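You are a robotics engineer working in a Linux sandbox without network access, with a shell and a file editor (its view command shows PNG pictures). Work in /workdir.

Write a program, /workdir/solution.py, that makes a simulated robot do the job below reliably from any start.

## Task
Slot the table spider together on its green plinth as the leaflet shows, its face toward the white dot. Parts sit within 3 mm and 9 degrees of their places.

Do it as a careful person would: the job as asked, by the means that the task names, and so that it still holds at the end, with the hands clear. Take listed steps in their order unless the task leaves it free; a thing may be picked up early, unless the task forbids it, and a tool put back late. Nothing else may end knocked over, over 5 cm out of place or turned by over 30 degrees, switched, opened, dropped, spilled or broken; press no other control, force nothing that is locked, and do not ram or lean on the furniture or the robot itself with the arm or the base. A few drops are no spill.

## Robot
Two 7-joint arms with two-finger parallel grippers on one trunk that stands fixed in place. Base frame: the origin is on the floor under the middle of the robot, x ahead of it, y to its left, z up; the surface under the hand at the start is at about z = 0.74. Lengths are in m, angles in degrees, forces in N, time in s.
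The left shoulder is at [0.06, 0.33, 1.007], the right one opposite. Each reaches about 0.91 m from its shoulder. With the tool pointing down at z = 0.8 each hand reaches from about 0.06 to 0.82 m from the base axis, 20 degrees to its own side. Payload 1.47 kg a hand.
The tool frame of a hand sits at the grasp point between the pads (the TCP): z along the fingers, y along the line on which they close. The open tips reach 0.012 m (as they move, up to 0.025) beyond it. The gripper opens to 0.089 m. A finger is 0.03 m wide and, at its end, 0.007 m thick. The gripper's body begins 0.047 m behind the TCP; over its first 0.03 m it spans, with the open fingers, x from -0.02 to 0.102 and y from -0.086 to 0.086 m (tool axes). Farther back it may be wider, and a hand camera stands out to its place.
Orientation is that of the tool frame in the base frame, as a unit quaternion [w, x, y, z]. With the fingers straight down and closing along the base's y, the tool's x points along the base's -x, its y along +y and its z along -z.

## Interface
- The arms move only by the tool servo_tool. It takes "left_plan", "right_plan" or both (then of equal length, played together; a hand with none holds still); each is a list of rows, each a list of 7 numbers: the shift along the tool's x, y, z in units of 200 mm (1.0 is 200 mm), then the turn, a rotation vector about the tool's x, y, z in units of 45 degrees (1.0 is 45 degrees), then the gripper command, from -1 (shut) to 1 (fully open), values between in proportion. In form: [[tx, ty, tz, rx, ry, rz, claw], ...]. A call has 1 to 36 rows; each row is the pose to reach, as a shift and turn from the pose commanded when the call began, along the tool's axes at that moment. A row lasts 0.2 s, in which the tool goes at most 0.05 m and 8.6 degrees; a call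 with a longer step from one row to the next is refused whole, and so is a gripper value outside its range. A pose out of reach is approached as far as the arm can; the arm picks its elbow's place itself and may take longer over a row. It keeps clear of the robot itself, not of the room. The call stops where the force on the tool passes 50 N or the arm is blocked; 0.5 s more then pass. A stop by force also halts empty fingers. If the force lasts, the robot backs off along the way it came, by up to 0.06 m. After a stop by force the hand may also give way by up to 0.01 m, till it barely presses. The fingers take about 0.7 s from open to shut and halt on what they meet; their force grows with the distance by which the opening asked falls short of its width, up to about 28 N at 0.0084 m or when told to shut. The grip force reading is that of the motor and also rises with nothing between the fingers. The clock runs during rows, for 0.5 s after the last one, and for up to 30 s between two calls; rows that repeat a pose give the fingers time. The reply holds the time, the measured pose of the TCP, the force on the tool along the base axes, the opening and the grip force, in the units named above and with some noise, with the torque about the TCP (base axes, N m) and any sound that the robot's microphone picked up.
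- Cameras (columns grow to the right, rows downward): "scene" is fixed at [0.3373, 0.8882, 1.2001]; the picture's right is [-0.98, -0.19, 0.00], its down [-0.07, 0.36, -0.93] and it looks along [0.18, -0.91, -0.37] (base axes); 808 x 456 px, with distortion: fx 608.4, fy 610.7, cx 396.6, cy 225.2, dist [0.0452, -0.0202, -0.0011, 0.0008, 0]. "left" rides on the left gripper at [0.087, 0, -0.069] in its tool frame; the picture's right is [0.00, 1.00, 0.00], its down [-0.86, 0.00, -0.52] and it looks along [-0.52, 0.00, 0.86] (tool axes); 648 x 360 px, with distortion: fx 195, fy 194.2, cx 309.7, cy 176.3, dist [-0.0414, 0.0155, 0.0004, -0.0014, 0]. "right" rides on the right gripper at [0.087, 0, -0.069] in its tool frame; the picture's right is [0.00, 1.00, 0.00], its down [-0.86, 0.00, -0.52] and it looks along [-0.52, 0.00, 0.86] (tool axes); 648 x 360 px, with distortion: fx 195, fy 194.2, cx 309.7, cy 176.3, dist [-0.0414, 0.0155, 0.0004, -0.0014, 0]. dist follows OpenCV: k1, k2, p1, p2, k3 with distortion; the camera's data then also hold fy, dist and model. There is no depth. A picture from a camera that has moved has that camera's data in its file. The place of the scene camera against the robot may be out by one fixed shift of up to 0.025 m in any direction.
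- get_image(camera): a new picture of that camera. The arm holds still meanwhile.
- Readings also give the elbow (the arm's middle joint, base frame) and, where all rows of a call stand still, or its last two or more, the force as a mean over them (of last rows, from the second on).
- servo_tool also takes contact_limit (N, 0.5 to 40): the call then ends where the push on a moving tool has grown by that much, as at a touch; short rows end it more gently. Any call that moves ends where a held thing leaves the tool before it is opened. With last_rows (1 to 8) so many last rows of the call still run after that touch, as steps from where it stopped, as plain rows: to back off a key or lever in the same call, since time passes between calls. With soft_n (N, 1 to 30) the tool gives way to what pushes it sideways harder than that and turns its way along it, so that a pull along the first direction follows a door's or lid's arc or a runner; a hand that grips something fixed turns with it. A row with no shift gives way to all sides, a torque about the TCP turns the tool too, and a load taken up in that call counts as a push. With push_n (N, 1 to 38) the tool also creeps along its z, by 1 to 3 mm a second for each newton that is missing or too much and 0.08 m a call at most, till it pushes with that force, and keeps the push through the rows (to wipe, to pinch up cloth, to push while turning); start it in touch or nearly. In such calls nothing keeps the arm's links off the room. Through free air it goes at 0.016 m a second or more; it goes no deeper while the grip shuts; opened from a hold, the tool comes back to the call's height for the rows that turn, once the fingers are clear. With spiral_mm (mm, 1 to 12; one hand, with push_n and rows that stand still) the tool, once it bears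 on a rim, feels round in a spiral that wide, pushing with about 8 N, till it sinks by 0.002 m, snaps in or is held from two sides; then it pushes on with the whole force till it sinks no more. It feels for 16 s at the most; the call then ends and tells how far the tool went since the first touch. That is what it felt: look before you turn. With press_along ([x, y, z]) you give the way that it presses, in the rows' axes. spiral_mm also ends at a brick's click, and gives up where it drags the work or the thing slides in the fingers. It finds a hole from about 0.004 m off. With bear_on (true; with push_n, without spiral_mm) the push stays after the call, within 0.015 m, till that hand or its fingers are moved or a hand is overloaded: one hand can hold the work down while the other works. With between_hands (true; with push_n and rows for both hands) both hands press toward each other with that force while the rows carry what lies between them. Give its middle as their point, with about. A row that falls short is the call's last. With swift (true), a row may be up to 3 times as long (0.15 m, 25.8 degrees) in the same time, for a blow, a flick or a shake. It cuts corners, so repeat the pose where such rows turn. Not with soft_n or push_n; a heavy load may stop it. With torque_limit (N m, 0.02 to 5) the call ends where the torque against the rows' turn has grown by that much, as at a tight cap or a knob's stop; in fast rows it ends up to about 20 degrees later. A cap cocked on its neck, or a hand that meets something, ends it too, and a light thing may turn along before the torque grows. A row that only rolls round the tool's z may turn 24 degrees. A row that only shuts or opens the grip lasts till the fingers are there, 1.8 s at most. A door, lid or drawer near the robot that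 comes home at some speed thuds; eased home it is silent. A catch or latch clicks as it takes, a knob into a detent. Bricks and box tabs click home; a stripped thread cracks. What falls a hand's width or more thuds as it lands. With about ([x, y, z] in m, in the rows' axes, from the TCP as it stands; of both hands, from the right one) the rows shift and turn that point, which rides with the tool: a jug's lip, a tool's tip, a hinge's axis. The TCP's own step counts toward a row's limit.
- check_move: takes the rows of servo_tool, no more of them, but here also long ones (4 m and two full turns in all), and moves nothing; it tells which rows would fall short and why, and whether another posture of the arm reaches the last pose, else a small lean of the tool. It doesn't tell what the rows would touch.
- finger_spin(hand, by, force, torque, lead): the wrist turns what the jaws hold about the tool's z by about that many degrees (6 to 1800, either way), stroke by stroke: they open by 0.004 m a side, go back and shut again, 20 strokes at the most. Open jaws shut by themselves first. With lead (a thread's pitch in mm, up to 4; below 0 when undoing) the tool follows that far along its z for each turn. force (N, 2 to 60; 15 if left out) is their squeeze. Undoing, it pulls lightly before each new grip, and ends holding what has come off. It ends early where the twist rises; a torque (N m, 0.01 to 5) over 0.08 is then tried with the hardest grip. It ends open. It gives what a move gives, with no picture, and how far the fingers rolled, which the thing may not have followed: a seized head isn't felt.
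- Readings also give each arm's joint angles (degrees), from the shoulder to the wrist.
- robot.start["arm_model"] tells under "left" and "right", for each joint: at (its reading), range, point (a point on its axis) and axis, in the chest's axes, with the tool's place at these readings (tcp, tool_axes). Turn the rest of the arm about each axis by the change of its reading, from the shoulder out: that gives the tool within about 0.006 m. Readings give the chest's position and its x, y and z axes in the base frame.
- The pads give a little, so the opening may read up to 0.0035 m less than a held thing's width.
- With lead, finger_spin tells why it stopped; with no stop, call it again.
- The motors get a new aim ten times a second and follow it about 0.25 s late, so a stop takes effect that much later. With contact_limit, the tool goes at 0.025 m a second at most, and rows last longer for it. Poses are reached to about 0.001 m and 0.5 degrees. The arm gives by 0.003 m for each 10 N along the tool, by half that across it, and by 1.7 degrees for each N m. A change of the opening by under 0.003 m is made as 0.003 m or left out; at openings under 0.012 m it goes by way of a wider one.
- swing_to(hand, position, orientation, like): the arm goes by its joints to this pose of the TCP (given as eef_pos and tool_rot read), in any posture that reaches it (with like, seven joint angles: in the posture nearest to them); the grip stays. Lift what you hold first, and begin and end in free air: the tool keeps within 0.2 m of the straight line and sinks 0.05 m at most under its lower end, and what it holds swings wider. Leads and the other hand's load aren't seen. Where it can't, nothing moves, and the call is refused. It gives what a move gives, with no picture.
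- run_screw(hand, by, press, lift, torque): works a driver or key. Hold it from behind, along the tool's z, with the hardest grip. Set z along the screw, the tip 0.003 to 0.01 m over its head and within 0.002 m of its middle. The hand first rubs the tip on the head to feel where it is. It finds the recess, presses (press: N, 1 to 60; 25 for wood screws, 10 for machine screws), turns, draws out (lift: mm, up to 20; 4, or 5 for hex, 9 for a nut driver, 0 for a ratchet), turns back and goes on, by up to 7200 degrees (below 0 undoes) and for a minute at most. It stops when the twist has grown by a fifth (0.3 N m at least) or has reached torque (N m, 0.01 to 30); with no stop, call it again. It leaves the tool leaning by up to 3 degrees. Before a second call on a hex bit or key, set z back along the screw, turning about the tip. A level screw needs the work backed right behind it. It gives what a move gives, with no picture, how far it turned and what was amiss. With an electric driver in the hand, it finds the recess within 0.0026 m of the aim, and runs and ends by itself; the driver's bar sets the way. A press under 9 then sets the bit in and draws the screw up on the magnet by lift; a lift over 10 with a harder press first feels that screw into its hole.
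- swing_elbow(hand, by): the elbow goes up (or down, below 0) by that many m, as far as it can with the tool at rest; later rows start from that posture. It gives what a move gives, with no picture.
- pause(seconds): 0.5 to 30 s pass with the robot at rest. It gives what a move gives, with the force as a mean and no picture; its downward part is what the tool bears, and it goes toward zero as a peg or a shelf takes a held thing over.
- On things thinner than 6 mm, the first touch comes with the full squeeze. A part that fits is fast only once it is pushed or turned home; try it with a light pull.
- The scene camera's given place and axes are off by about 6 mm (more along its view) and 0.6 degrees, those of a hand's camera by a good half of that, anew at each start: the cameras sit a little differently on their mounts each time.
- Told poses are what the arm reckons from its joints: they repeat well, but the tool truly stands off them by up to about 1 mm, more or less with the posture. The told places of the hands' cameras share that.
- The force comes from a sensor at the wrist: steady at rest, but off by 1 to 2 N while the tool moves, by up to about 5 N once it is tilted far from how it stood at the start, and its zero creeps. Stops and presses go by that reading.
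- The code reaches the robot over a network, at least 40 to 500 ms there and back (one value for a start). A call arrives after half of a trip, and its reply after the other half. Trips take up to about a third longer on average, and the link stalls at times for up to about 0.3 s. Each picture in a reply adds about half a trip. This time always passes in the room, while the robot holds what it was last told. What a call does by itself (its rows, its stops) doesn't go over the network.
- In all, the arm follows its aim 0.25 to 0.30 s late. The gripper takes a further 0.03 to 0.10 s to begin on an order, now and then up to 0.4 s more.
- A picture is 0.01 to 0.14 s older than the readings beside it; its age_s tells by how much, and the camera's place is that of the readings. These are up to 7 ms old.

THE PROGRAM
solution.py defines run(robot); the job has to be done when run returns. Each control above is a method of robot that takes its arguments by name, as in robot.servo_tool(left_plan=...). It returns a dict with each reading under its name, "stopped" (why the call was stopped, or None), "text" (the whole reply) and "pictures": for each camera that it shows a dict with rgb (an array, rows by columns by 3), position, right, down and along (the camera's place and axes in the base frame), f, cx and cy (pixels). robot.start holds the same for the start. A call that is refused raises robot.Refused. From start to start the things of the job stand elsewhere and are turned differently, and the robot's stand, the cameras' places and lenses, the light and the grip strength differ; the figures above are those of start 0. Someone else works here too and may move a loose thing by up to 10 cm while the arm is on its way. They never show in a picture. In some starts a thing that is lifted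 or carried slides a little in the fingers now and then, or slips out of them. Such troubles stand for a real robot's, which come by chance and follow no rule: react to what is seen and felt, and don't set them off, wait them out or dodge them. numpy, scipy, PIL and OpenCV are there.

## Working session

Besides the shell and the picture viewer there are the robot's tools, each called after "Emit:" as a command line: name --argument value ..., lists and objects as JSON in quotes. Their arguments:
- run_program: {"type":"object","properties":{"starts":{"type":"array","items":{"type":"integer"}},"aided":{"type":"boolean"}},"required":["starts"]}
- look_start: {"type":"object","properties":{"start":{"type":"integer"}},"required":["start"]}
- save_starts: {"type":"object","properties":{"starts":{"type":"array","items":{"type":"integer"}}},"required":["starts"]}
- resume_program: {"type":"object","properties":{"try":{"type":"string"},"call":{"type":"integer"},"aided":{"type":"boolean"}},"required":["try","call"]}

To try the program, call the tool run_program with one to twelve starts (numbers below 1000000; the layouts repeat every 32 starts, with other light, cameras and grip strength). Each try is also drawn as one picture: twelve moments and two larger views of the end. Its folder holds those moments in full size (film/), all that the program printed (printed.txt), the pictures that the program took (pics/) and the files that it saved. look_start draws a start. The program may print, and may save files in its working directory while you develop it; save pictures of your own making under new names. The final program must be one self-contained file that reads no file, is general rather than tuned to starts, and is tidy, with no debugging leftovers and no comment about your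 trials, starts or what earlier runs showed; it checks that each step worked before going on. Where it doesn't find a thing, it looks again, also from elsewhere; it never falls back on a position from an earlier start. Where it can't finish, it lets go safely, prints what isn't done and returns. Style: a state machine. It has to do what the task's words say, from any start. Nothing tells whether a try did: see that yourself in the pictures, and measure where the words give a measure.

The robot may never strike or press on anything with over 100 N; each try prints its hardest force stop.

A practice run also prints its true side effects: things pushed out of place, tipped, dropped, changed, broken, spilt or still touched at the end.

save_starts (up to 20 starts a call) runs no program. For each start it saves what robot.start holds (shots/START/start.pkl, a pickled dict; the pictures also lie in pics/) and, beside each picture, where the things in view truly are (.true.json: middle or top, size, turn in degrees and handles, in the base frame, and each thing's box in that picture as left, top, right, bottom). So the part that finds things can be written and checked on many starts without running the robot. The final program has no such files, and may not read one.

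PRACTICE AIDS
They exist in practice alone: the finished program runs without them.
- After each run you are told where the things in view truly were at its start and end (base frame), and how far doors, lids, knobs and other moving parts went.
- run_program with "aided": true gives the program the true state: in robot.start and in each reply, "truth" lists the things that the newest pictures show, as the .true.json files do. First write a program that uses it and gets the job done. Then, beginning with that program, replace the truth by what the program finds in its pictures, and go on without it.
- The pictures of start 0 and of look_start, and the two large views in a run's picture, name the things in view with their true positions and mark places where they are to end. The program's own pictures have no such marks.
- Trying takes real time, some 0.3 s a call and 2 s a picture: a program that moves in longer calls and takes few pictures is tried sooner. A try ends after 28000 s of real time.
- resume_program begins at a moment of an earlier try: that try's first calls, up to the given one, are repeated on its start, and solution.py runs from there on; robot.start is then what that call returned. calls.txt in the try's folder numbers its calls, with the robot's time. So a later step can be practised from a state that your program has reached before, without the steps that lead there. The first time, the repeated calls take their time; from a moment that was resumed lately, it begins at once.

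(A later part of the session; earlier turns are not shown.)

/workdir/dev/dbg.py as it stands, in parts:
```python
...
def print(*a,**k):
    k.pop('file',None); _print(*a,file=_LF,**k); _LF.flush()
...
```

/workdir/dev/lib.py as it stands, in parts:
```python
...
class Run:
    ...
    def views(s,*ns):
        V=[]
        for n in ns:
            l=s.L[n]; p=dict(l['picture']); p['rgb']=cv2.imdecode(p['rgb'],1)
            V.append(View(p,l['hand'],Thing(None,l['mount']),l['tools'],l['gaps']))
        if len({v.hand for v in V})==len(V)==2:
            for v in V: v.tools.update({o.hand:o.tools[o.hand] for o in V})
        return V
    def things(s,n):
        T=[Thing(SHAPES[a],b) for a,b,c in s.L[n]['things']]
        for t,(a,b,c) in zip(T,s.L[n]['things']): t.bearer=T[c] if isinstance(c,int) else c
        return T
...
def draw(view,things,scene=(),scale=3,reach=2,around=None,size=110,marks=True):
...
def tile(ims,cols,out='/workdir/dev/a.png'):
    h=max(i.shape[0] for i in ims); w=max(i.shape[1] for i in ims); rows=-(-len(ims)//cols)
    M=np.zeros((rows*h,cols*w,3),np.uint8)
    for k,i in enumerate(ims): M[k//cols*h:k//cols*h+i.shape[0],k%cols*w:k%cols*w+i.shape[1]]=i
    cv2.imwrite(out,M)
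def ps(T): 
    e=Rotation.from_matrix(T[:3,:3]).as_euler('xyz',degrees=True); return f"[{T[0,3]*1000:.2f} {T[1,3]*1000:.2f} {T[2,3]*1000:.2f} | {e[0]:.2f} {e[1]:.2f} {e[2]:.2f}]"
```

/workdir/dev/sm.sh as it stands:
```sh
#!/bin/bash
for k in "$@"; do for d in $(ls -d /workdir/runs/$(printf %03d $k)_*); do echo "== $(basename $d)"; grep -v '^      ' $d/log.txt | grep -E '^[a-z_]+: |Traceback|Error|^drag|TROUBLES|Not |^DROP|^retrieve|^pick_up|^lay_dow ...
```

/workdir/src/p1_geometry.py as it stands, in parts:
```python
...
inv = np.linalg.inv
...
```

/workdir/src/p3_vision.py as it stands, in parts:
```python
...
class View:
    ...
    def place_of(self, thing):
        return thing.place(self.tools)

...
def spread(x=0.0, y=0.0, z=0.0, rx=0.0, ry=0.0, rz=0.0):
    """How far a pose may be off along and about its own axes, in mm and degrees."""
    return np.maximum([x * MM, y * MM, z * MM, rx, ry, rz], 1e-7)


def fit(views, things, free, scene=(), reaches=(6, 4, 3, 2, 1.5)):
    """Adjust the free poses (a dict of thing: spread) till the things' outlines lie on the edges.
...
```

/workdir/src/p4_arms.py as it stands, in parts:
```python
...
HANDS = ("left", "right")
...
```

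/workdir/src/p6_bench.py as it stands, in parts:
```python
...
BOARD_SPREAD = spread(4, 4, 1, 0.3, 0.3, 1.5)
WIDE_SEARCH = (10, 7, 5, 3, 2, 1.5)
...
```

Emit:
run_program --starts '[1,2,6,9]' --aided true

```text
start 1: the program ran to its end; ended at 1352 s after 557 calls; force stops 0; side effects: none; picture: runs/020_start1/film.png
truly, at the start (base frame, m): web plinth middle [0.642, 0.024, 0.747], turned -94.0 degrees; spider spine middle [0.664, -0.264, 0.78], turned -94.0 degrees; spider face middle [0.489, -0.257, 0.771], turned -94.0 degrees; short leg pair middle [0.468, 0.331, 0.786], turned -88.0 degrees; long leg pair middle [0.604, 0.296, 0.799], turned -88.0 degrees; long leg pair middle [0.684, 0.299, 0.799], turned -88.0 degrees; short leg pair middle [0.535, 0.253, 0.786], turned -88.0 degrees; small body disc middle [0.484, -0.337, 0.765], turned -94.0 degrees; medium body disc middle [0.495, -0.172, 0.773], turned -94.0 degrees; large body disc middle [0.57, -0.252, 0.78], turned -94.0 degrees; medium body disc middle [0.564, -0.347, 0.773], turned -94.0 degrees; small body disc middle [0.575, -0.168, 0.765], turned -94.0 degrees; leg rack middle [0.584, 0.295, 0.746], turned -88.0 degrees; purple baby t-shirt middle [0.893, 0.321, 0.776], its own corners (two of the hem, then the upper outer ends) [[0.857, 0.376, 0.746], [0.872, 0.337, 0.746], [0.843, 0.242, 0.749], [0.986, 0.357, 0.745]], the middle of its top edge [0.938, 0.241, 0.753], 25% lying open; garment tub middle [0.905, 0.328, 0.782], turned 180.0 degrees; disc rack middle [0.589, -0.259, 0.746], turned -94.0 degrees
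truly, at the end (base frame, m): web plinth middle [0.639, 0.013, 0.747], turned -94.0 degrees; spider spine middle [0.64, 0.013, 0.78], turned -4.0 degrees; spider face middle [0.55, 0.019, 0.821], turned -94.0 degrees; short leg pair middle [0.57, 0.018, 0.796], turned -94.0 degrees; long leg pair middle [0.609, 0.015, 0.809], turned -94.0 degrees; long leg pair middle [0.589, 0.016, 0.809], turned -94.0 degrees; short leg pair middle [0.629, 0.014, 0.796], turned -94.0 degrees; small body disc middle [0.729, 0.007, 0.811], turned -94.0 degrees; medium body disc middle [0.709, 0.008, 0.817], turned -94.0 degrees; large body disc middle [0.689, 0.009, 0.822], turned -94.0 degrees; medium body disc middle [0.669, 0.011, 0.817], turned -94.0 degrees; small body disc middle [0.649, 0.012, 0.811], turned -94.0 degrees; leg rack middle [0.584, 0.295, 0.746], turned -88.0 degrees; disc rack middle [0.589, -0.259, 0.746], turned -94.0 degrees; red flat plug middle [0.69, -0.474, 0.745], turned -180.0 degrees; red round plug middle [0.73, -0.474, 0.746], turned 180.0 degrees
TROUBLES 9 seated 11

start 2: the program ran to its end; ended at 2091 s after 792 calls; force stops 0; side effects: none; picture: runs/020_start2/film.png
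truly, at the start (base frame, m): web plinth middle [0.577, 0.023, 0.747], turned -95.0 degrees; spider spine middle [0.638, -0.257, 0.78], turned -92.0 degrees; spider face middle [0.463, -0.256, 0.771], turned -92.0 degrees; short leg pair middle [0.426, 0.327, 0.786], turned -87.0 degrees; long leg pair middle [0.563, 0.295, 0.799], turned -87.0 degrees; long leg pair middle [0.643, 0.3, 0.799], turned -87.0 degrees; short leg pair middle [0.495, 0.251, 0.786], turned -87.0 degrees; small body disc middle [0.461, -0.336, 0.765], turned -92.0 degrees; medium body disc middle [0.466, -0.171, 0.773], turned -92.0 degrees; large body disc middle [0.543, -0.249, 0.78], turned -92.0 degrees; medium body disc middle [0.54, -0.344, 0.773], turned -92.0 degrees; small body disc middle [0.546, -0.164, 0.765], turned -92.0 degrees; disc rack middle [0.563, -0.255, 0.746], turned -92.0 degrees; leg rack middle [0.543, 0.294, 0.746], turned -87.0 degrees
truly, at the end (base frame, m): web plinth middle [0.575, 0.022, 0.747], turned -94.0 degrees; spider spine middle [0.58, 0.08, 0.765], turned 1.0 degrees; spider face middle [0.462, -0.256, 0.771], turned -92.0 degrees; short leg pair middle [0.426, 0.327, 0.786], turned -87.0 degrees; long leg pair middle [0.563, 0.295, 0.799], turned -87.0 degrees; long leg pair middle [0.643, 0.3, 0.799], turned -87.0 degrees; short leg pair middle [0.495, 0.251, 0.786], turned -87.0 degrees; small body disc middle [0.667, 0.112, 0.782], turned -132.0 degrees; medium body disc middle [0.647, 0.12, 0.782], turned -123.0 degrees; large body disc middle [0.625, 0.017, 0.788], turned 85.0 degrees; medium body disc middle [0.539, -0.344, 0.773], turned -92.0 degrees; small body disc middle [0.545, -0.164, 0.765], turned -92.0 degrees; leg rack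 middle [0.543, 0.294, 0.746], turned -87.0 degrees; disc rack middle [0.562, -0.255, 0.746], turned -92.0 degrees; red flat plug middle [0.64, -0.474, 0.745], turned -180.0 degrees; red round plug middle [0.68, -0.474, 0.746], turned 180.0 degrees
TROUBLES 46 seated 3

start 6: the program ran to its end; ended at 801 s after 361 calls; force stops 0; side effects: none; picture: runs/020_start6/film.png
truly, at the start (base frame, m): web plinth middle [0.706, -0.086, 0.747], turned -88.0 degrees; spider spine middle [0.745, -0.375, 0.78], turned -94.0 degrees; spider face middle [0.57, -0.368, 0.771], turned -94.0 degrees; short leg pair middle [0.571, 0.229, 0.786], turned -93.0 degrees; long leg pair middle [0.704, 0.183, 0.799], turned -93.0 degrees; long leg pair middle [0.784, 0.179, 0.799], turned -93.0 degrees; short leg pair middle [0.632, 0.146, 0.786], turned -93.0 degrees; small body disc middle [0.564, -0.448, 0.765], turned -94.0 degrees; medium body disc middle [0.576, -0.283, 0.773], turned -94.0 degrees; large body disc middle [0.65, -0.363, 0.78], turned -94.0 degrees; medium body disc middle [0.644, -0.458, 0.773], turned -94.0 degrees; small body disc middle [0.656, -0.278, 0.765], turned -94.0 degrees; leg rack middle [0.684, 0.184, 0.746], turned -93.0 degrees; disc rack middle [0.67, -0.37, 0.746], turned -94.0 degrees
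truly, at the end (base frame, m): web plinth middle [0.707, -0.088, 0.747], turned -88.0 degrees; spider spine middle [0.708, -0.088, 0.78], turned 2.0 degrees; spider face middle [0.618, -0.091, 0.821], turned -88.0 degrees; short leg pair middle [0.638, -0.09, 0.796], turned -89.0 degrees; long leg pair middle [0.677, -0.088, 0.809], turned -88.0 degrees; long leg pair middle [0.657, -0.089, 0.809], turned -88.0 degrees; short leg pair middle [0.697, -0.088, 0.796], turned -88.0 degrees; small body disc middle [0.797, -0.085, 0.811], turned -88.0 degrees; medium body disc middle [0.777, -0.085, 0.817], turned -88.0 degrees; large body disc middle [0.757, -0.086, 0.822], turned -88.0 degrees; medium body disc middle [0.737, -0.087, 0.817], turned -88.0 degrees; small body disc middle [0.717, -0.087, 0.811], turned -88.0 degrees; disc rack middle [0.669, -0.37, 0.746], turned -94.0 degrees; leg rack middle [0.662, 0.184, 0.746], turned -92.0 degrees
TROUBLES 1 seated 11

start 9: the program ran to its end; ended at 858 s after 391 calls; force stops 0; side effects: none; picture: runs/020_start9/film.png
truly, at the start (base frame, m): web plinth middle [0.726, -0.08, 0.747], turned -84.0 degrees; spider spine middle [0.74, -0.369, 0.78], turned -91.0 degrees; spider face middle [0.565, -0.369, 0.771], turned -91.0 degrees; short leg pair middle [0.567, 0.237, 0.786], turned -91.0 degrees; long leg pair middle [0.702, 0.196, 0.799], turned -91.0 degrees; long leg pair middle [0.782, 0.195, 0.799], turned -91.0 degrees; short leg pair middle [0.631, 0.157, 0.786], turned -91.0 degrees; small body disc middle [0.563, -0.449, 0.765], turned -91.0 degrees; medium body disc middle [0.567, -0.284, 0.773], turned -91.0 degrees; large body disc middle [0.645, -0.361, 0.78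], turned -91.0 degrees; medium body disc middle [0.643, -0.456, 0.773], turned -91.0 degrees; small body disc middle [0.647, -0.276, 0.765], turned -91.0 degrees
truly, at the end (base frame, m): web plinth middle [0.724, -0.083, 0.747], turned -84.0 degrees; spider spine middle [0.724, -0.083, 0.78], turned 6.0 degrees; spider face middle [0.634, -0.092, 0.821], turned -84.0 degrees; short leg pair middle [0.654, -0.09, 0.796], turned -84.0 degrees; long leg pair middle [0.694, -0.086, 0.809], turned -84.0 degrees; long leg pair middle [0.674, -0.088, 0.809], turned -84.0 degrees; short leg pair middle [0.714, -0.084, 0.796], turned -84.0 degrees; small body disc middle [0.813, -0.074, 0.811], turned -84.0 degrees; medium body disc middle [0.793, -0.076, 0.817], turned -84.0 degrees; large body disc middle [0.774, -0.078, 0.822], turned -84.0 degrees; medium body disc middle [0.754, -0.08, 0.817], turned -84.0 degrees; small body disc middle [0.734, -0.082, 0.811], turned -84.0 degrees; disc rack middle [0.665, -0.366, 0.746], turned -91.0 degrees; leg rack middle [0.666, 0.197, 0.746], turned -90.0 degrees
TROUBLES 2 seated 11
```

```bash
cd /workdir; bash dev/sm.sh 20 | cut -c1-200 | awk '{k=$1" "$2" "$3" "$4" "$5; if(k==last){n++} else {if(n>0)print "   (x" n+1 ")"; n=0; print}; last=k}' | head -90
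```

```text
== 020_start1
carry: the right hand did not arrive: stopped in row 24 (right hand): the held thing left the tool
retrieve n=45 spine ('[647.6 -24.3 753.5 | -90.0 0.0 -20.7]', [('spider spine', [0.66, 0.01, 0.754], -20.0, 90)]) 
pick_up n=45 spine right w72.0 play 12 [23.0 -15.9 36.0 | -90.0 0.0 0.0] tilt 0 then hand_over 
drag n=79 small disc ('plinth', array([-0.06, -0.02, 0. ])) 
carry: the right hand did not arrive: stopped in row 5 (right hand): the held thing left the tool
retrieve n=159 large disc ('[568.0 -257.7 754.7 | 90.0 0.0 -96.4]', [('large body disc', [0.531, -0.254, 0.755], -86.0, 90)]) 
pick_up n=159 large disc right w73.9 play 12 [0.3 15.3 34.9 | 90.0 75.0 0.0] tilt 0 then hand_over 
hand_over: cannot make out the large disc in the fingers
seat: the large disc stopped 20 mm over its seat
DROP 4 medium disc 0.72 [0.5683, -0.3082, 0.9423]
retrieve n=250 medium disc ('[542.9 -344.9 755.0 | 90.0 -0.0 -90.2]', [('medium body disc', [0.512, -0.344, 0.755], -93.0, 90)]) 
pick_up n=250 medium disc right w59.9 play 12 [-0.5 18.8 30.2 | 90.0 68.4 0.0] tilt 0 then hand_over 
verify: the medium disc does not sit right
retrieve n=299 medium disc ('[608.8 -2.7 787.2 | 0.3 -0.9 -93.7]', [('medium body disc', [0.607, -0.002, 0.817], -94.0, 0)]) 
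carry: the left hand did not arrive: stopped in row 14 (left hand): the held thing left the tool
retrieve n=345 short leg pair ('[541.4 170.3 754.8 | 90.6 0.4 -91.8]', [('short leg pair', [0.5, 0.172, 0.755], -92.0, 90)]) 
pick_up n=345 short leg pair right w59.5 play 12 [10.3 18.9 64.8 | 90.0 55.0 0.0] tilt 1 then hand_over 
hand_over: the right hand did not arrive: stopped in row 12 (right hand): the held thing left the tool
retrieve n=366 short leg pair ('[537.1 194.7 754.4 | -90.0 -0.4 102.2]', [('short leg pair', [0.496, 0.186, 0.755], -78.0, 90)]) 
pick_up n=366 short leg pair left w59.4 play 12 [-10.8 -18.9 64.1 | 90.0 55.0 180.0] tilt 0 then hand_over 
carry: the left hand did not arrive: stopped in row 1 (left hand): the held thing left the tool
retrieve n=424 long leg pair ('[599.5 296.9 755.3 | -90.0 -0.0 92.8]', [('long leg pair', [0.545, 0.294, 0.755], -87.0, 90)]) 
pick_up n=424 long leg pair left w7.9 play 12 [84.9 -22.8 49.8 | -90.0 77.4 0.0] tilt 0 then hand_over 
TROUBLES 9 seated 11 cpu 136
== 020_start2
seat: the large disc stopped 25 mm over its seat
verify: the large disc does not sit right
retrieve n=164 large disc ('[546.2 -118.1 754.8 | -90.0 -0.0 -61.4]', [('large body disc', [0.577, -0.101, 0.755], 121.0, 91)]) 
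pick_up n=164 large disc left w73.9 play 12 [0.2 -15.3 35.4 | -90.0 69.6 0.0] tilt 0 then hand_over 
verify: the large disc does not sit right
retrieve n=239 large disc ('[603.0 -127.6 812.9 | -177.1 37.7 -95.8]', [('large body disc', [0.605, -0.107, 0.784], 85.0, 142)]) 
pick_up n=239 large disc left w4.0 play 12 [-37.7 0.0 0.9 | 0.0 45.9 0.0] tilt 8 then lay_down 
lay_down n=247 large disc 
retrieve n=263 large disc ('[644.5 -214.0 754.8 | 90.0 0.0 -49.3]', [('large body disc', [0.614, -0.239, 0.755], 132.0, 90)]) 
pick_up n=263 large disc right w73.9 play 12 [1.1 15.3 37.4 | -90.0 51.8 -180.0] tilt 0 then hand_over 
verify: the large disc does not sit right
retrieve n=343 large disc ('[619.3 -124.0 815.9 | 180.0 29.3 -92.7]', [('large body disc', [0.618, -0.107, 0.784], -92.0, 152)]) 
pick_up n=343 large disc right w4.0 play 12 [-18.0 0.0 -12.3 | 0.0 -22.2 180.0] tilt 7 then lay_down 
lay_down n=351 large disc 
retrieve n=368 large disc ('[605.4 -208.8 754.6 | -90.0 -0.0 -159.1]', [('large body disc', [0.616, -0.244, 0.755], -159.0, 90)]) 
pick_up n=368 large disc right w73.9 play 12 [0.1 -15.3 36.2 | 90.0 63.1 180.0] tilt 0 then hand_over 
verify: the large disc does not sit right
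search: cannot find the large disc
   (x2)
retrieve n=718 large disc ('[626.0 18.3 751.3 | 0.6 0.5 84.3]', [('large body disc', [0.625, 0.017, 0.788], 85.0, 0)]) 
retrieve: no way to get at the large disc
retrieve n=730 large disc ('[625.8 18.1 750.8 | 0.7 0.8 84.3]', [('large body disc', [0.625, 0.017, 0.788], 85.0, 0)]) 
retrieve: no way to get at the large disc
retrieve n=742 large disc ('[625.5 18.3 750.8 | 0.9 0.6 84.0]', [('large body disc', [0.625, 0.017, 0.788], 85.0, 0)]) 
retrieve: no way to get at the large disc
retrieve n=754 large disc ('[625.8 18.4 751.0 | 0.8 0.6 83.9]', [('large body disc', [0.625, 0.017, 0.788], 85.0, 0)]) 
retrieve: no way to get at the large disc
retrieve n=766 large disc ('[626.0 18.5 751.1 | 0.6 0.3 84.1]', [('large body disc', [0.625, 0.017, 0.788], 85.0, 0)]) 
retrieve: no way to get at the large disc
retrieve n=778 large disc ('[626.0 18.2 751.3 | 0.6 0.5 84.2]', [('large body disc', [0.625, 0.017, 0.788], 85.0, 0)]) 
retrieve: no way to get at the large disc
retrieve n=790 large disc ('[625.5 18.3 751.2 | 1.0 0.8 84.0]', [('large body disc', [0.625, 0.017, 0.788], 85.0, 0)]) 
retrieve: no way to get at the large disc
Not done: large disc, medium disc, small disc, short leg pair, long leg pair, long leg pair, short leg pair, face
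TROUBLES 46 seated 3 cpu 601
== 020_start6
drag n=46 small disc ('plinth', array([-0.07, -0.02, 0. ])) 
DROP 1 small disc 0.11 [0.565, -0.4514, 0.8972]
retrieve n=79 small disc ('[564.4 -447.9 743.9 | -0.3 -0.6 85.5]', [('small body disc', [0.564, -0.447, 0.765], -94.0, 0)]) 
pick_up n=79 small disc right w4.0 play 24 [-3.4 0.0 52.3 | 180.0 -8.0 -0.0] tilt 9 then carry 
drag n=256 long leg pair ('leg rack', array([-0.03, 0. , 0. ])) 
Not sure that the medium disc still sits right.
TROUBLES 1 seated 11 cpu 53
== 020_start9
drag n=50 small disc ('plinth', array([-0.12, 0. , 0. ])) 
DROP 5 small disc 0.37 [0.6444, -0.2599, 0.9294]
retrieve n=178 small disc ('[695.9 -228.6 742.0 | -90.0 0.0 40.6]', [('small body disc', [0.68, -0.213, 0.742], 42.0, 90)]) 
pick_up n=178 small disc right w41.9 play 12 [-0.5 -21.7 19.4 | 90.0 51.8 180.0] tilt 0 then lay_down 
lay_down n=185 small disc 
retrieve n=201 small disc ('[662.2 -268.1 755.1 | 90.0 -0.0 -6.4]', [('small body disc', [0.658, -0.289, 0.755], 174.0, 90)]) 
pick_up n=201 small disc right w41.9 play 12 [-0.0 21.7 19.9 | -90.0 74.5 -180.0] tilt 0 then hand_over 
drag n=283 long leg pair ('leg rack', array([-0.02, 0. , 0. ])) 
TROUBLES 2 seated 11 cpu 71
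```

View /workdir/runs/020_start2/film.png

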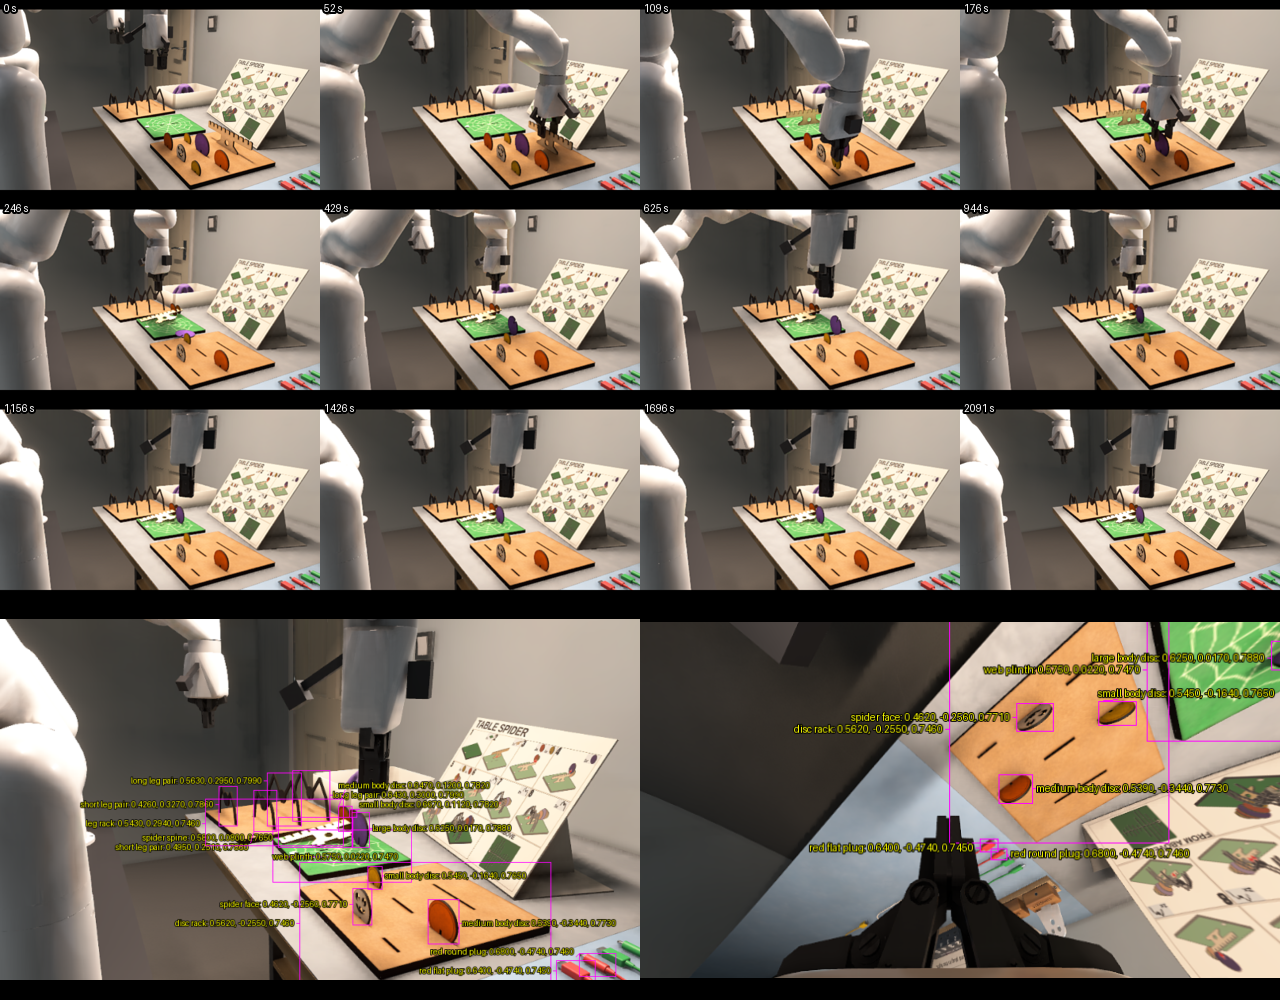

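```bash
cd /workdir && awk '/^pick n=.* large disc/{c++} /^search n/{if(c)exit} c>=1' runs/020_start2/log.txt | grep -v "cam\[" | cut -c1-210 | head -60
```

```text
pick n=94 t=168.7 large disc  right cost 0.0   
      fit#96 track r 0.93 disc :1.00/159 disc rack[-0.2 0.2 0.5 | 0.0 -0.2 0.1]
      fit#98 track r 0.93 disc :1.00/131 disc rack[-0.4 -0.2 -0.0 | -0.1 0.0 0.1]
      fit#100 track r 0.97 disc :1.00/107 disc rack[0.2 -0.0 0.0 | -0.0 0.0 -0.0]
carry n=102 t=179.3 large disc     
      fit#104 track r 0.94 plint:0.99/313 plinth[0.3 -0.1 0.1 | 0.0 -0.1 -0.0]
align n=106 t=189.0 large disc     
      fit#108 track r 0.94 plint:0.99/293 plinth[-0.0 -0.2 -0.2 | -0.0 0.0 0.1]
      fit#108 measure r+l 0.87 large:0.87/163 large disc[0.2 -0.4 -1.1 | 0.4 -0.1 -0.0]
      fit#108 measure r+l 0.84 large:0.84/163 large disc[0.3 -0.4 -1.3 | 0.5 -0.3 0.0]
      fit#111 track r 0.95 plint:0.99/276 plinth[-0.3 0.0 0.3 | -0.1 -0.0 -0.0]
      fit#111 measure r+l 0.68 large:0.68/196 large disc[-0.0 -0.0 0.0 | 0.1 -0.2 0.1]
      fit#111 measure r+l 0.72 large:0.72/195 large disc[5.3 0.1 0.4 | 0.1 -8.6 0.0]
      fit#114 track r 0.93 plint:0.99/212 plinth[0.1 0.1 0.1 | 0.0 0.0 -0.1]
      fit#114 measure r+l 0.75 large:0.75/194 large disc[0.5 0.1 0.1 | 0.0 -0.4 0.0]
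      fit#114 measure r+l 0.76 large:0.76/193 large disc[0.9 0.1 0.1 | 0.0 -1.1 0.0]
      fit#117 track r 0.95 plint:0.99/211 plinth[0.1 -0.2 -0.2 | -0.0 0.0 0.0]
      fit#117 measure r+l 0.73 large:0.73/193 large disc[0.1 0.0 -0.1 | 0.0 -0.4 -0.0]
      fit#117 measure r+l 0.74 large:0.74/193 large disc[0.2 0.0 -0.1 | 0.0 -0.5 -0.0]
seat n=117 t=195.3 large disc     
      # 118 servo_tool right [626.3  14.6 883.6] [-0.2, -0.1, 0.4] 0.0041 stopped in row 10 (right hand): the force on the tool changed by as much as was asked; the commanded pose now  []
      # 121 servo_tool right [625.3  11.8 883.2] [-0.5, 0.0, 1.0] 0.0041 stopped in row 11 (right hand): the force on the tool changed by as much as was asked; the commanded pose now  []
      # 124 servo_tool right [625.7  15.8 890.6] [-0.3, 0.0, 1.4] 0.0041 stopped in row 8 (right hand): the force on the tool changed by as much as was asked; the commanded pose now l []
seat: the large disc stopped 25 mm over its seat
recover n=125 t=209.9 large disc     
calibrate n=126 t=212.6 large disc     
choose n=126 t=212.6      
carry n=126 t=212.6 large disc     
      fit#128 track r 0.35 plint:0.90/249 spine:0.15/590 mediu:0.29/153 small:0.25/112 plinth[-0.1 0.3 0.1 | 0.0 0.1 -0.1]
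align n=130 t=218.7 large disc     
      fit#132 track r 0.35 plint:0.88/241 spine:0.17/601 mediu:0.31/156 small:0.26/111 plinth[-0.1 0.1 -0.3 | -0.2 -0.1 -0.0]
      fit#132 measure r+l 0.73 large:0.73/191 large disc[-0.0 -0.0 0.7 | -0.1 1.5 -0.1]
      fit#132 measure r+l 0.91 large:0.91/193 large disc[-5.2 -0.0 1.2 | -0.0 9.7 -0.1]
      fit#135 track r 0.32 plint:0.88/275 spine:0.11/561 mediu:0.15/139 small:0.24/111 plinth[-0.5 -0.1 0.2 | -0.1 -0.6 0.2]
      fit#135 measure r+l 0.91 large:0.91/204 large disc[-0.4 -0.0 -0.1 | -0.0 0.3 0.1]
      fit#135 measure r+l 0.91 large:0.91/204 large disc[-0.5 -0.0 -0.1 | -0.0 0.3 0.1]
seat n=135 t=221.4 large disc     
release n=136 t=225.3 large disc     
verify n=138 t=229.0 large disc     
      fit#140 track r 0.32 plint:0.84/294 spine:0.15/568 large:0.12/124 mediu:0.18/158 small:0.23/113 plinth[0.2 -0.1 -0.1 | 0.2 -0.0 -0.0]
verify: the large disc does not sit right
recover n=140 t=229.0 large disc     
calibrate n=144 t=242.8 large disc     
choose n=144 t=242.8      
```

```bash
cd /workdir && cat > dev/t5.py <<'E'
exec(open('/workdir/dev/lib.py').read())
R=Run(sys.argv[1]); ims=[]; ims2=[]
for b in map(int,sys.argv[2:]):
    a=b-1
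    T=R.things(b); V=R.views(a,b); p=[t for t in T if t.bearer in HANDS][0]; pl=T[0]
    grp=[pl]+[t for t in T if t.bearer is pl]
    fit([V[0]],grp,{pl:BOARD_SPREAD},T); fit([V[1]],grp,{V[1].slack:spread(2,2,2,.5,.5,.5)},T)
    p0=p.pose; ims.append(draw(V[1],[p],T,5,around=p,size=80,marks=False)); ims.append(draw(V[1],[p],T,5,around=p,size=80))
    for give,rr in (1.2,(2,1.5)),(5,WIDE_SEARCH):
        p.pose=p0
        r=fit(V,[p],{p:spread(give,.3,give,.3,1.6*give,.3)},T,rr); print(give,r[p],ps(inv(p0)@p.pose), ps(inv(pl.pose)@V[0].place_of(p)))
        ims.append(draw(V[1],[p],T,5,around=p,size=80))
tile(ims,4)
E
python3 dev/t5.py 20:2 108 111
```

```text
1.2 (0.8650306748466258, 163) [0.22 -0.39 -1.09 | 0.45 -0.10 -0.04] [50.92 -0.07 105.20 | 0.45 0.20 -90.21]
5 (0.845679012345679, 162) [0.28 -0.36 -1.32 | 0.54 -0.39 0.02] [50.95 -0.13 104.98 | 0.54 -0.09 -90.16]
1.2 (0.6887755102040817, 196) [-0.02 -0.01 0.03 | 0.06 -0.20 0.06] [49.77 0.56 68.83 | -0.10 -0.28 -89.50]
5 (0.7230769230769231, 195) [5.21 0.05 0.42 | 0.10 -8.50 0.05] [49.87 -4.67 69.22 | -0.06 -8.59 -89.49]
```

View /workdir/dev/a.png

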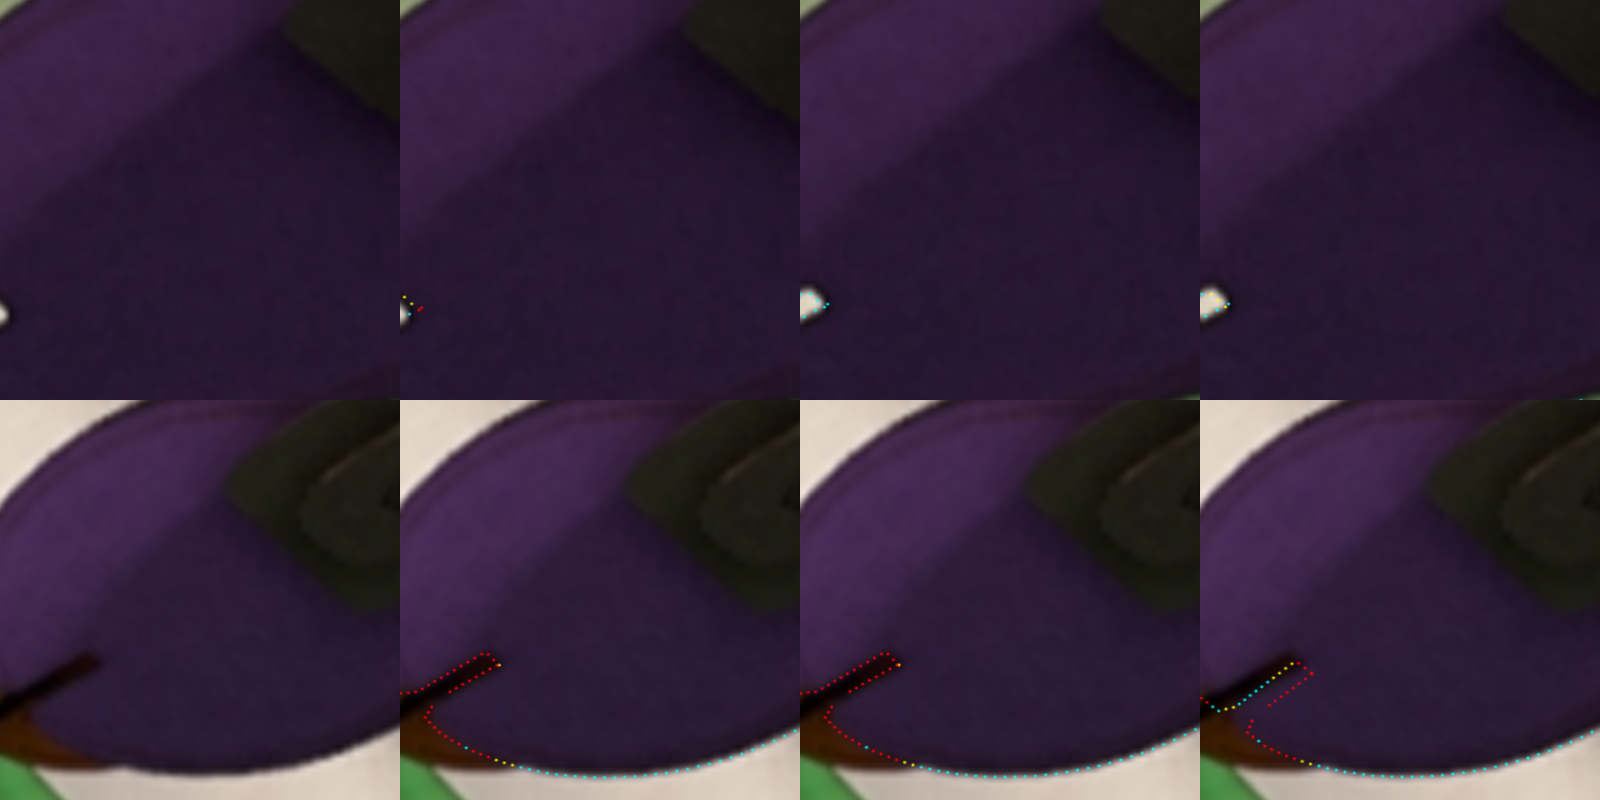

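```bash
cd /workdir && for d in runs/019_start7 runs/020_start1 runs/020_start6 runs/020_start9; do grep -h "plint:" $d/log.txt | grep -o "spine:0\.[0-6][0-9]/[0-9]*" | sort | awk -F'[:/]' '$3>60' | head -8 | tr '\n' ' '; echo; done; grep "sits_right" runs/020_start6/log.txt | tail -11 | cut -c1-150; grep -B3 -A3 "^verify: " runs/020_start1/log.txt | cut -c1-260; grep -B4 -A12 "^hand_over: cannot" runs/020_start1/log.txt | cut -c1-200
```

```text
spine:0.13/539 


spine:0.62/113 
      fit#358 sits_right r+r+r+r+r 0.94 spine:0.94/639 spine[0.4 0.1 0.1 | 0.1 -0.3 0.1]
      fit#358 sits_right r+r+r+r+r 0.87 small:0.87/297 small disc[0.3 0.4 1.3 | -0.7 0.3 -0.7]
      fit#358 sits_right r+r+r+r+r 0.59 mediu:0.59/469 medium disc[-0.1 -0.3 1.7 | 0.7 -0.4 -0.5]
      fit#358 sits_right r+r+r+r+r 0.77 large:0.77/580 large disc[-0.1 0.3 0.1 | 1.0 -0.1 -0.3]
      fit#358 sits_right r+r+r+r+r 0.63 mediu:0.63/545 medium disc[0.0 -0.5 3.6 | -0.7 1.0 0.5]
      fit#358 sits_right r+r+r+r+r 0.79 small:0.79/394 small disc[-0.1 0.1 -0.1 | 0.4 -0.4 -0.5]
      fit#358 sits_right r+r+r+r+r 0.87 short:0.87/991 short leg pair[0.1 -0.4 0.4 | -0.3 -0.1 -0.1]
      fit#358 sits_right r+r+r+r+r 0.83 long :0.83/1164 long leg pair[-0.0 0.1 1.5 | -0.0 0.2 -0.2]
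      fit#358 sits_right r+r+r+r+r 0.75 long :0.75/1158 long leg pair[0.0 0.6 0.5 | 0.2 -0.1 -0.1]
      fit#358 sits_right r+r+r+r+r 0.90 short:0.90/866 short leg pair[-0.0 0.6 -0.5 | 0.3 0.1 -0.9]
      fit#358 sits_right r+r+r+r+r 0.93 face:0.93/526 face[0.3 0.3 -0.7 | 0.4 0.5 -0.5]
verify n=284 t=667.6 medium disc     
      fit#286 track l 0.83 plint:0.98/275 mediu:0.54/162 mediu:0.66/100 small:0.64/107 plinth[-0.0 -0.0 0.3 | 0.0 -0.0 0.0]
      fit#286 sits_right l+r 0.86 plint:0.99/481 mediu:0.52/167 mediu:0.66/197 small:0.62/108 plinth[-0.0 0.0 0.1 | -0.0 -0.1 0.0] cam[0.1 -0.3 -0.2 | -0.1 -0.0 0.0] medium disc[0.4 -0.8 2.7 | -1.2 1.2 -0.1]
verify: the medium disc does not sit right
recover n=286 t=667.6 medium disc     
calibrate n=289 t=681.4 medium disc     
choose n=289 t=681.4      
      fit#162 pick_up r 0.71 large:0.71/110 large disc[0.4 0.1 0.8 | -0.1 0.3 0.0]
      # 163 servo_tool right [ 532.5 -254.7  766.7] [-0.1, -0.3, 0.8] 0.0856 stopped in row 12 (right hand): the force on the tool changed by as much as was asked; the commanded pose now  []
hand_over n=166 t=395.2 large disc     gap 0.0739
      fit#171 hand_over r+l 0.40 large:0.40/260 large disc[-2.5 1.2 -2.5 | 2.1 6.0 1.3] cam[-0.1 -0.2 -0.0 | 0.0 -0.0 -0.0]
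hand_over: cannot make out the large disc in the fingers
recover n=171 t=408.0 large disc     
calibrate n=173 t=416.1 large disc     
choose n=173 t=416.1      
hand_over n=173 t=416.1 large disc     gap 0.0737
      fit#178 hand_over r+l 0.71 large:0.71/228 large disc[-3.5 0.4 0.1 | 0.3 5.8 -0.0] cam[0.4 -0.1 -0.3 | 0.0 0.1 0.0]
carry n=183 t=436.0 large disc     
      fit#187 track l 0.84 plint:0.98/311 mediu:0.64/154 small:0.67/109 plinth[-1.2 -0.9 0.2 | -0.2 0.1 0.4]
align n=189 t=455.2 large disc     
      fit#191 track l 0.88 plint:0.98/294 plinth[0.2 0.3 -0.1 | 0.1 -0.0 -0.0]
      fit#191 measure l+r 0.75 large:0.75/135 large disc[-1.2 0.1 -0.5 | -0.0 0.7 -0.0]
      fit#191 measure l+r 0.70 large:0.70/159 large disc[-1.4 0.2 -0.5 | -0.4 1.1 0.3]
      fit#191 measure l+r 0.88 plint:0.98/511 mediu:0.67/224 large:0.71/139 plinth[-0.0 0.0 -0.0 | 0.0 0.0 -0.0] cam[-0.1 -0.0 0.1 | 0.0 0.0 0.0] large disc[-0.0 0.1 -0.1 | -0.1 0.1 0.0]
```

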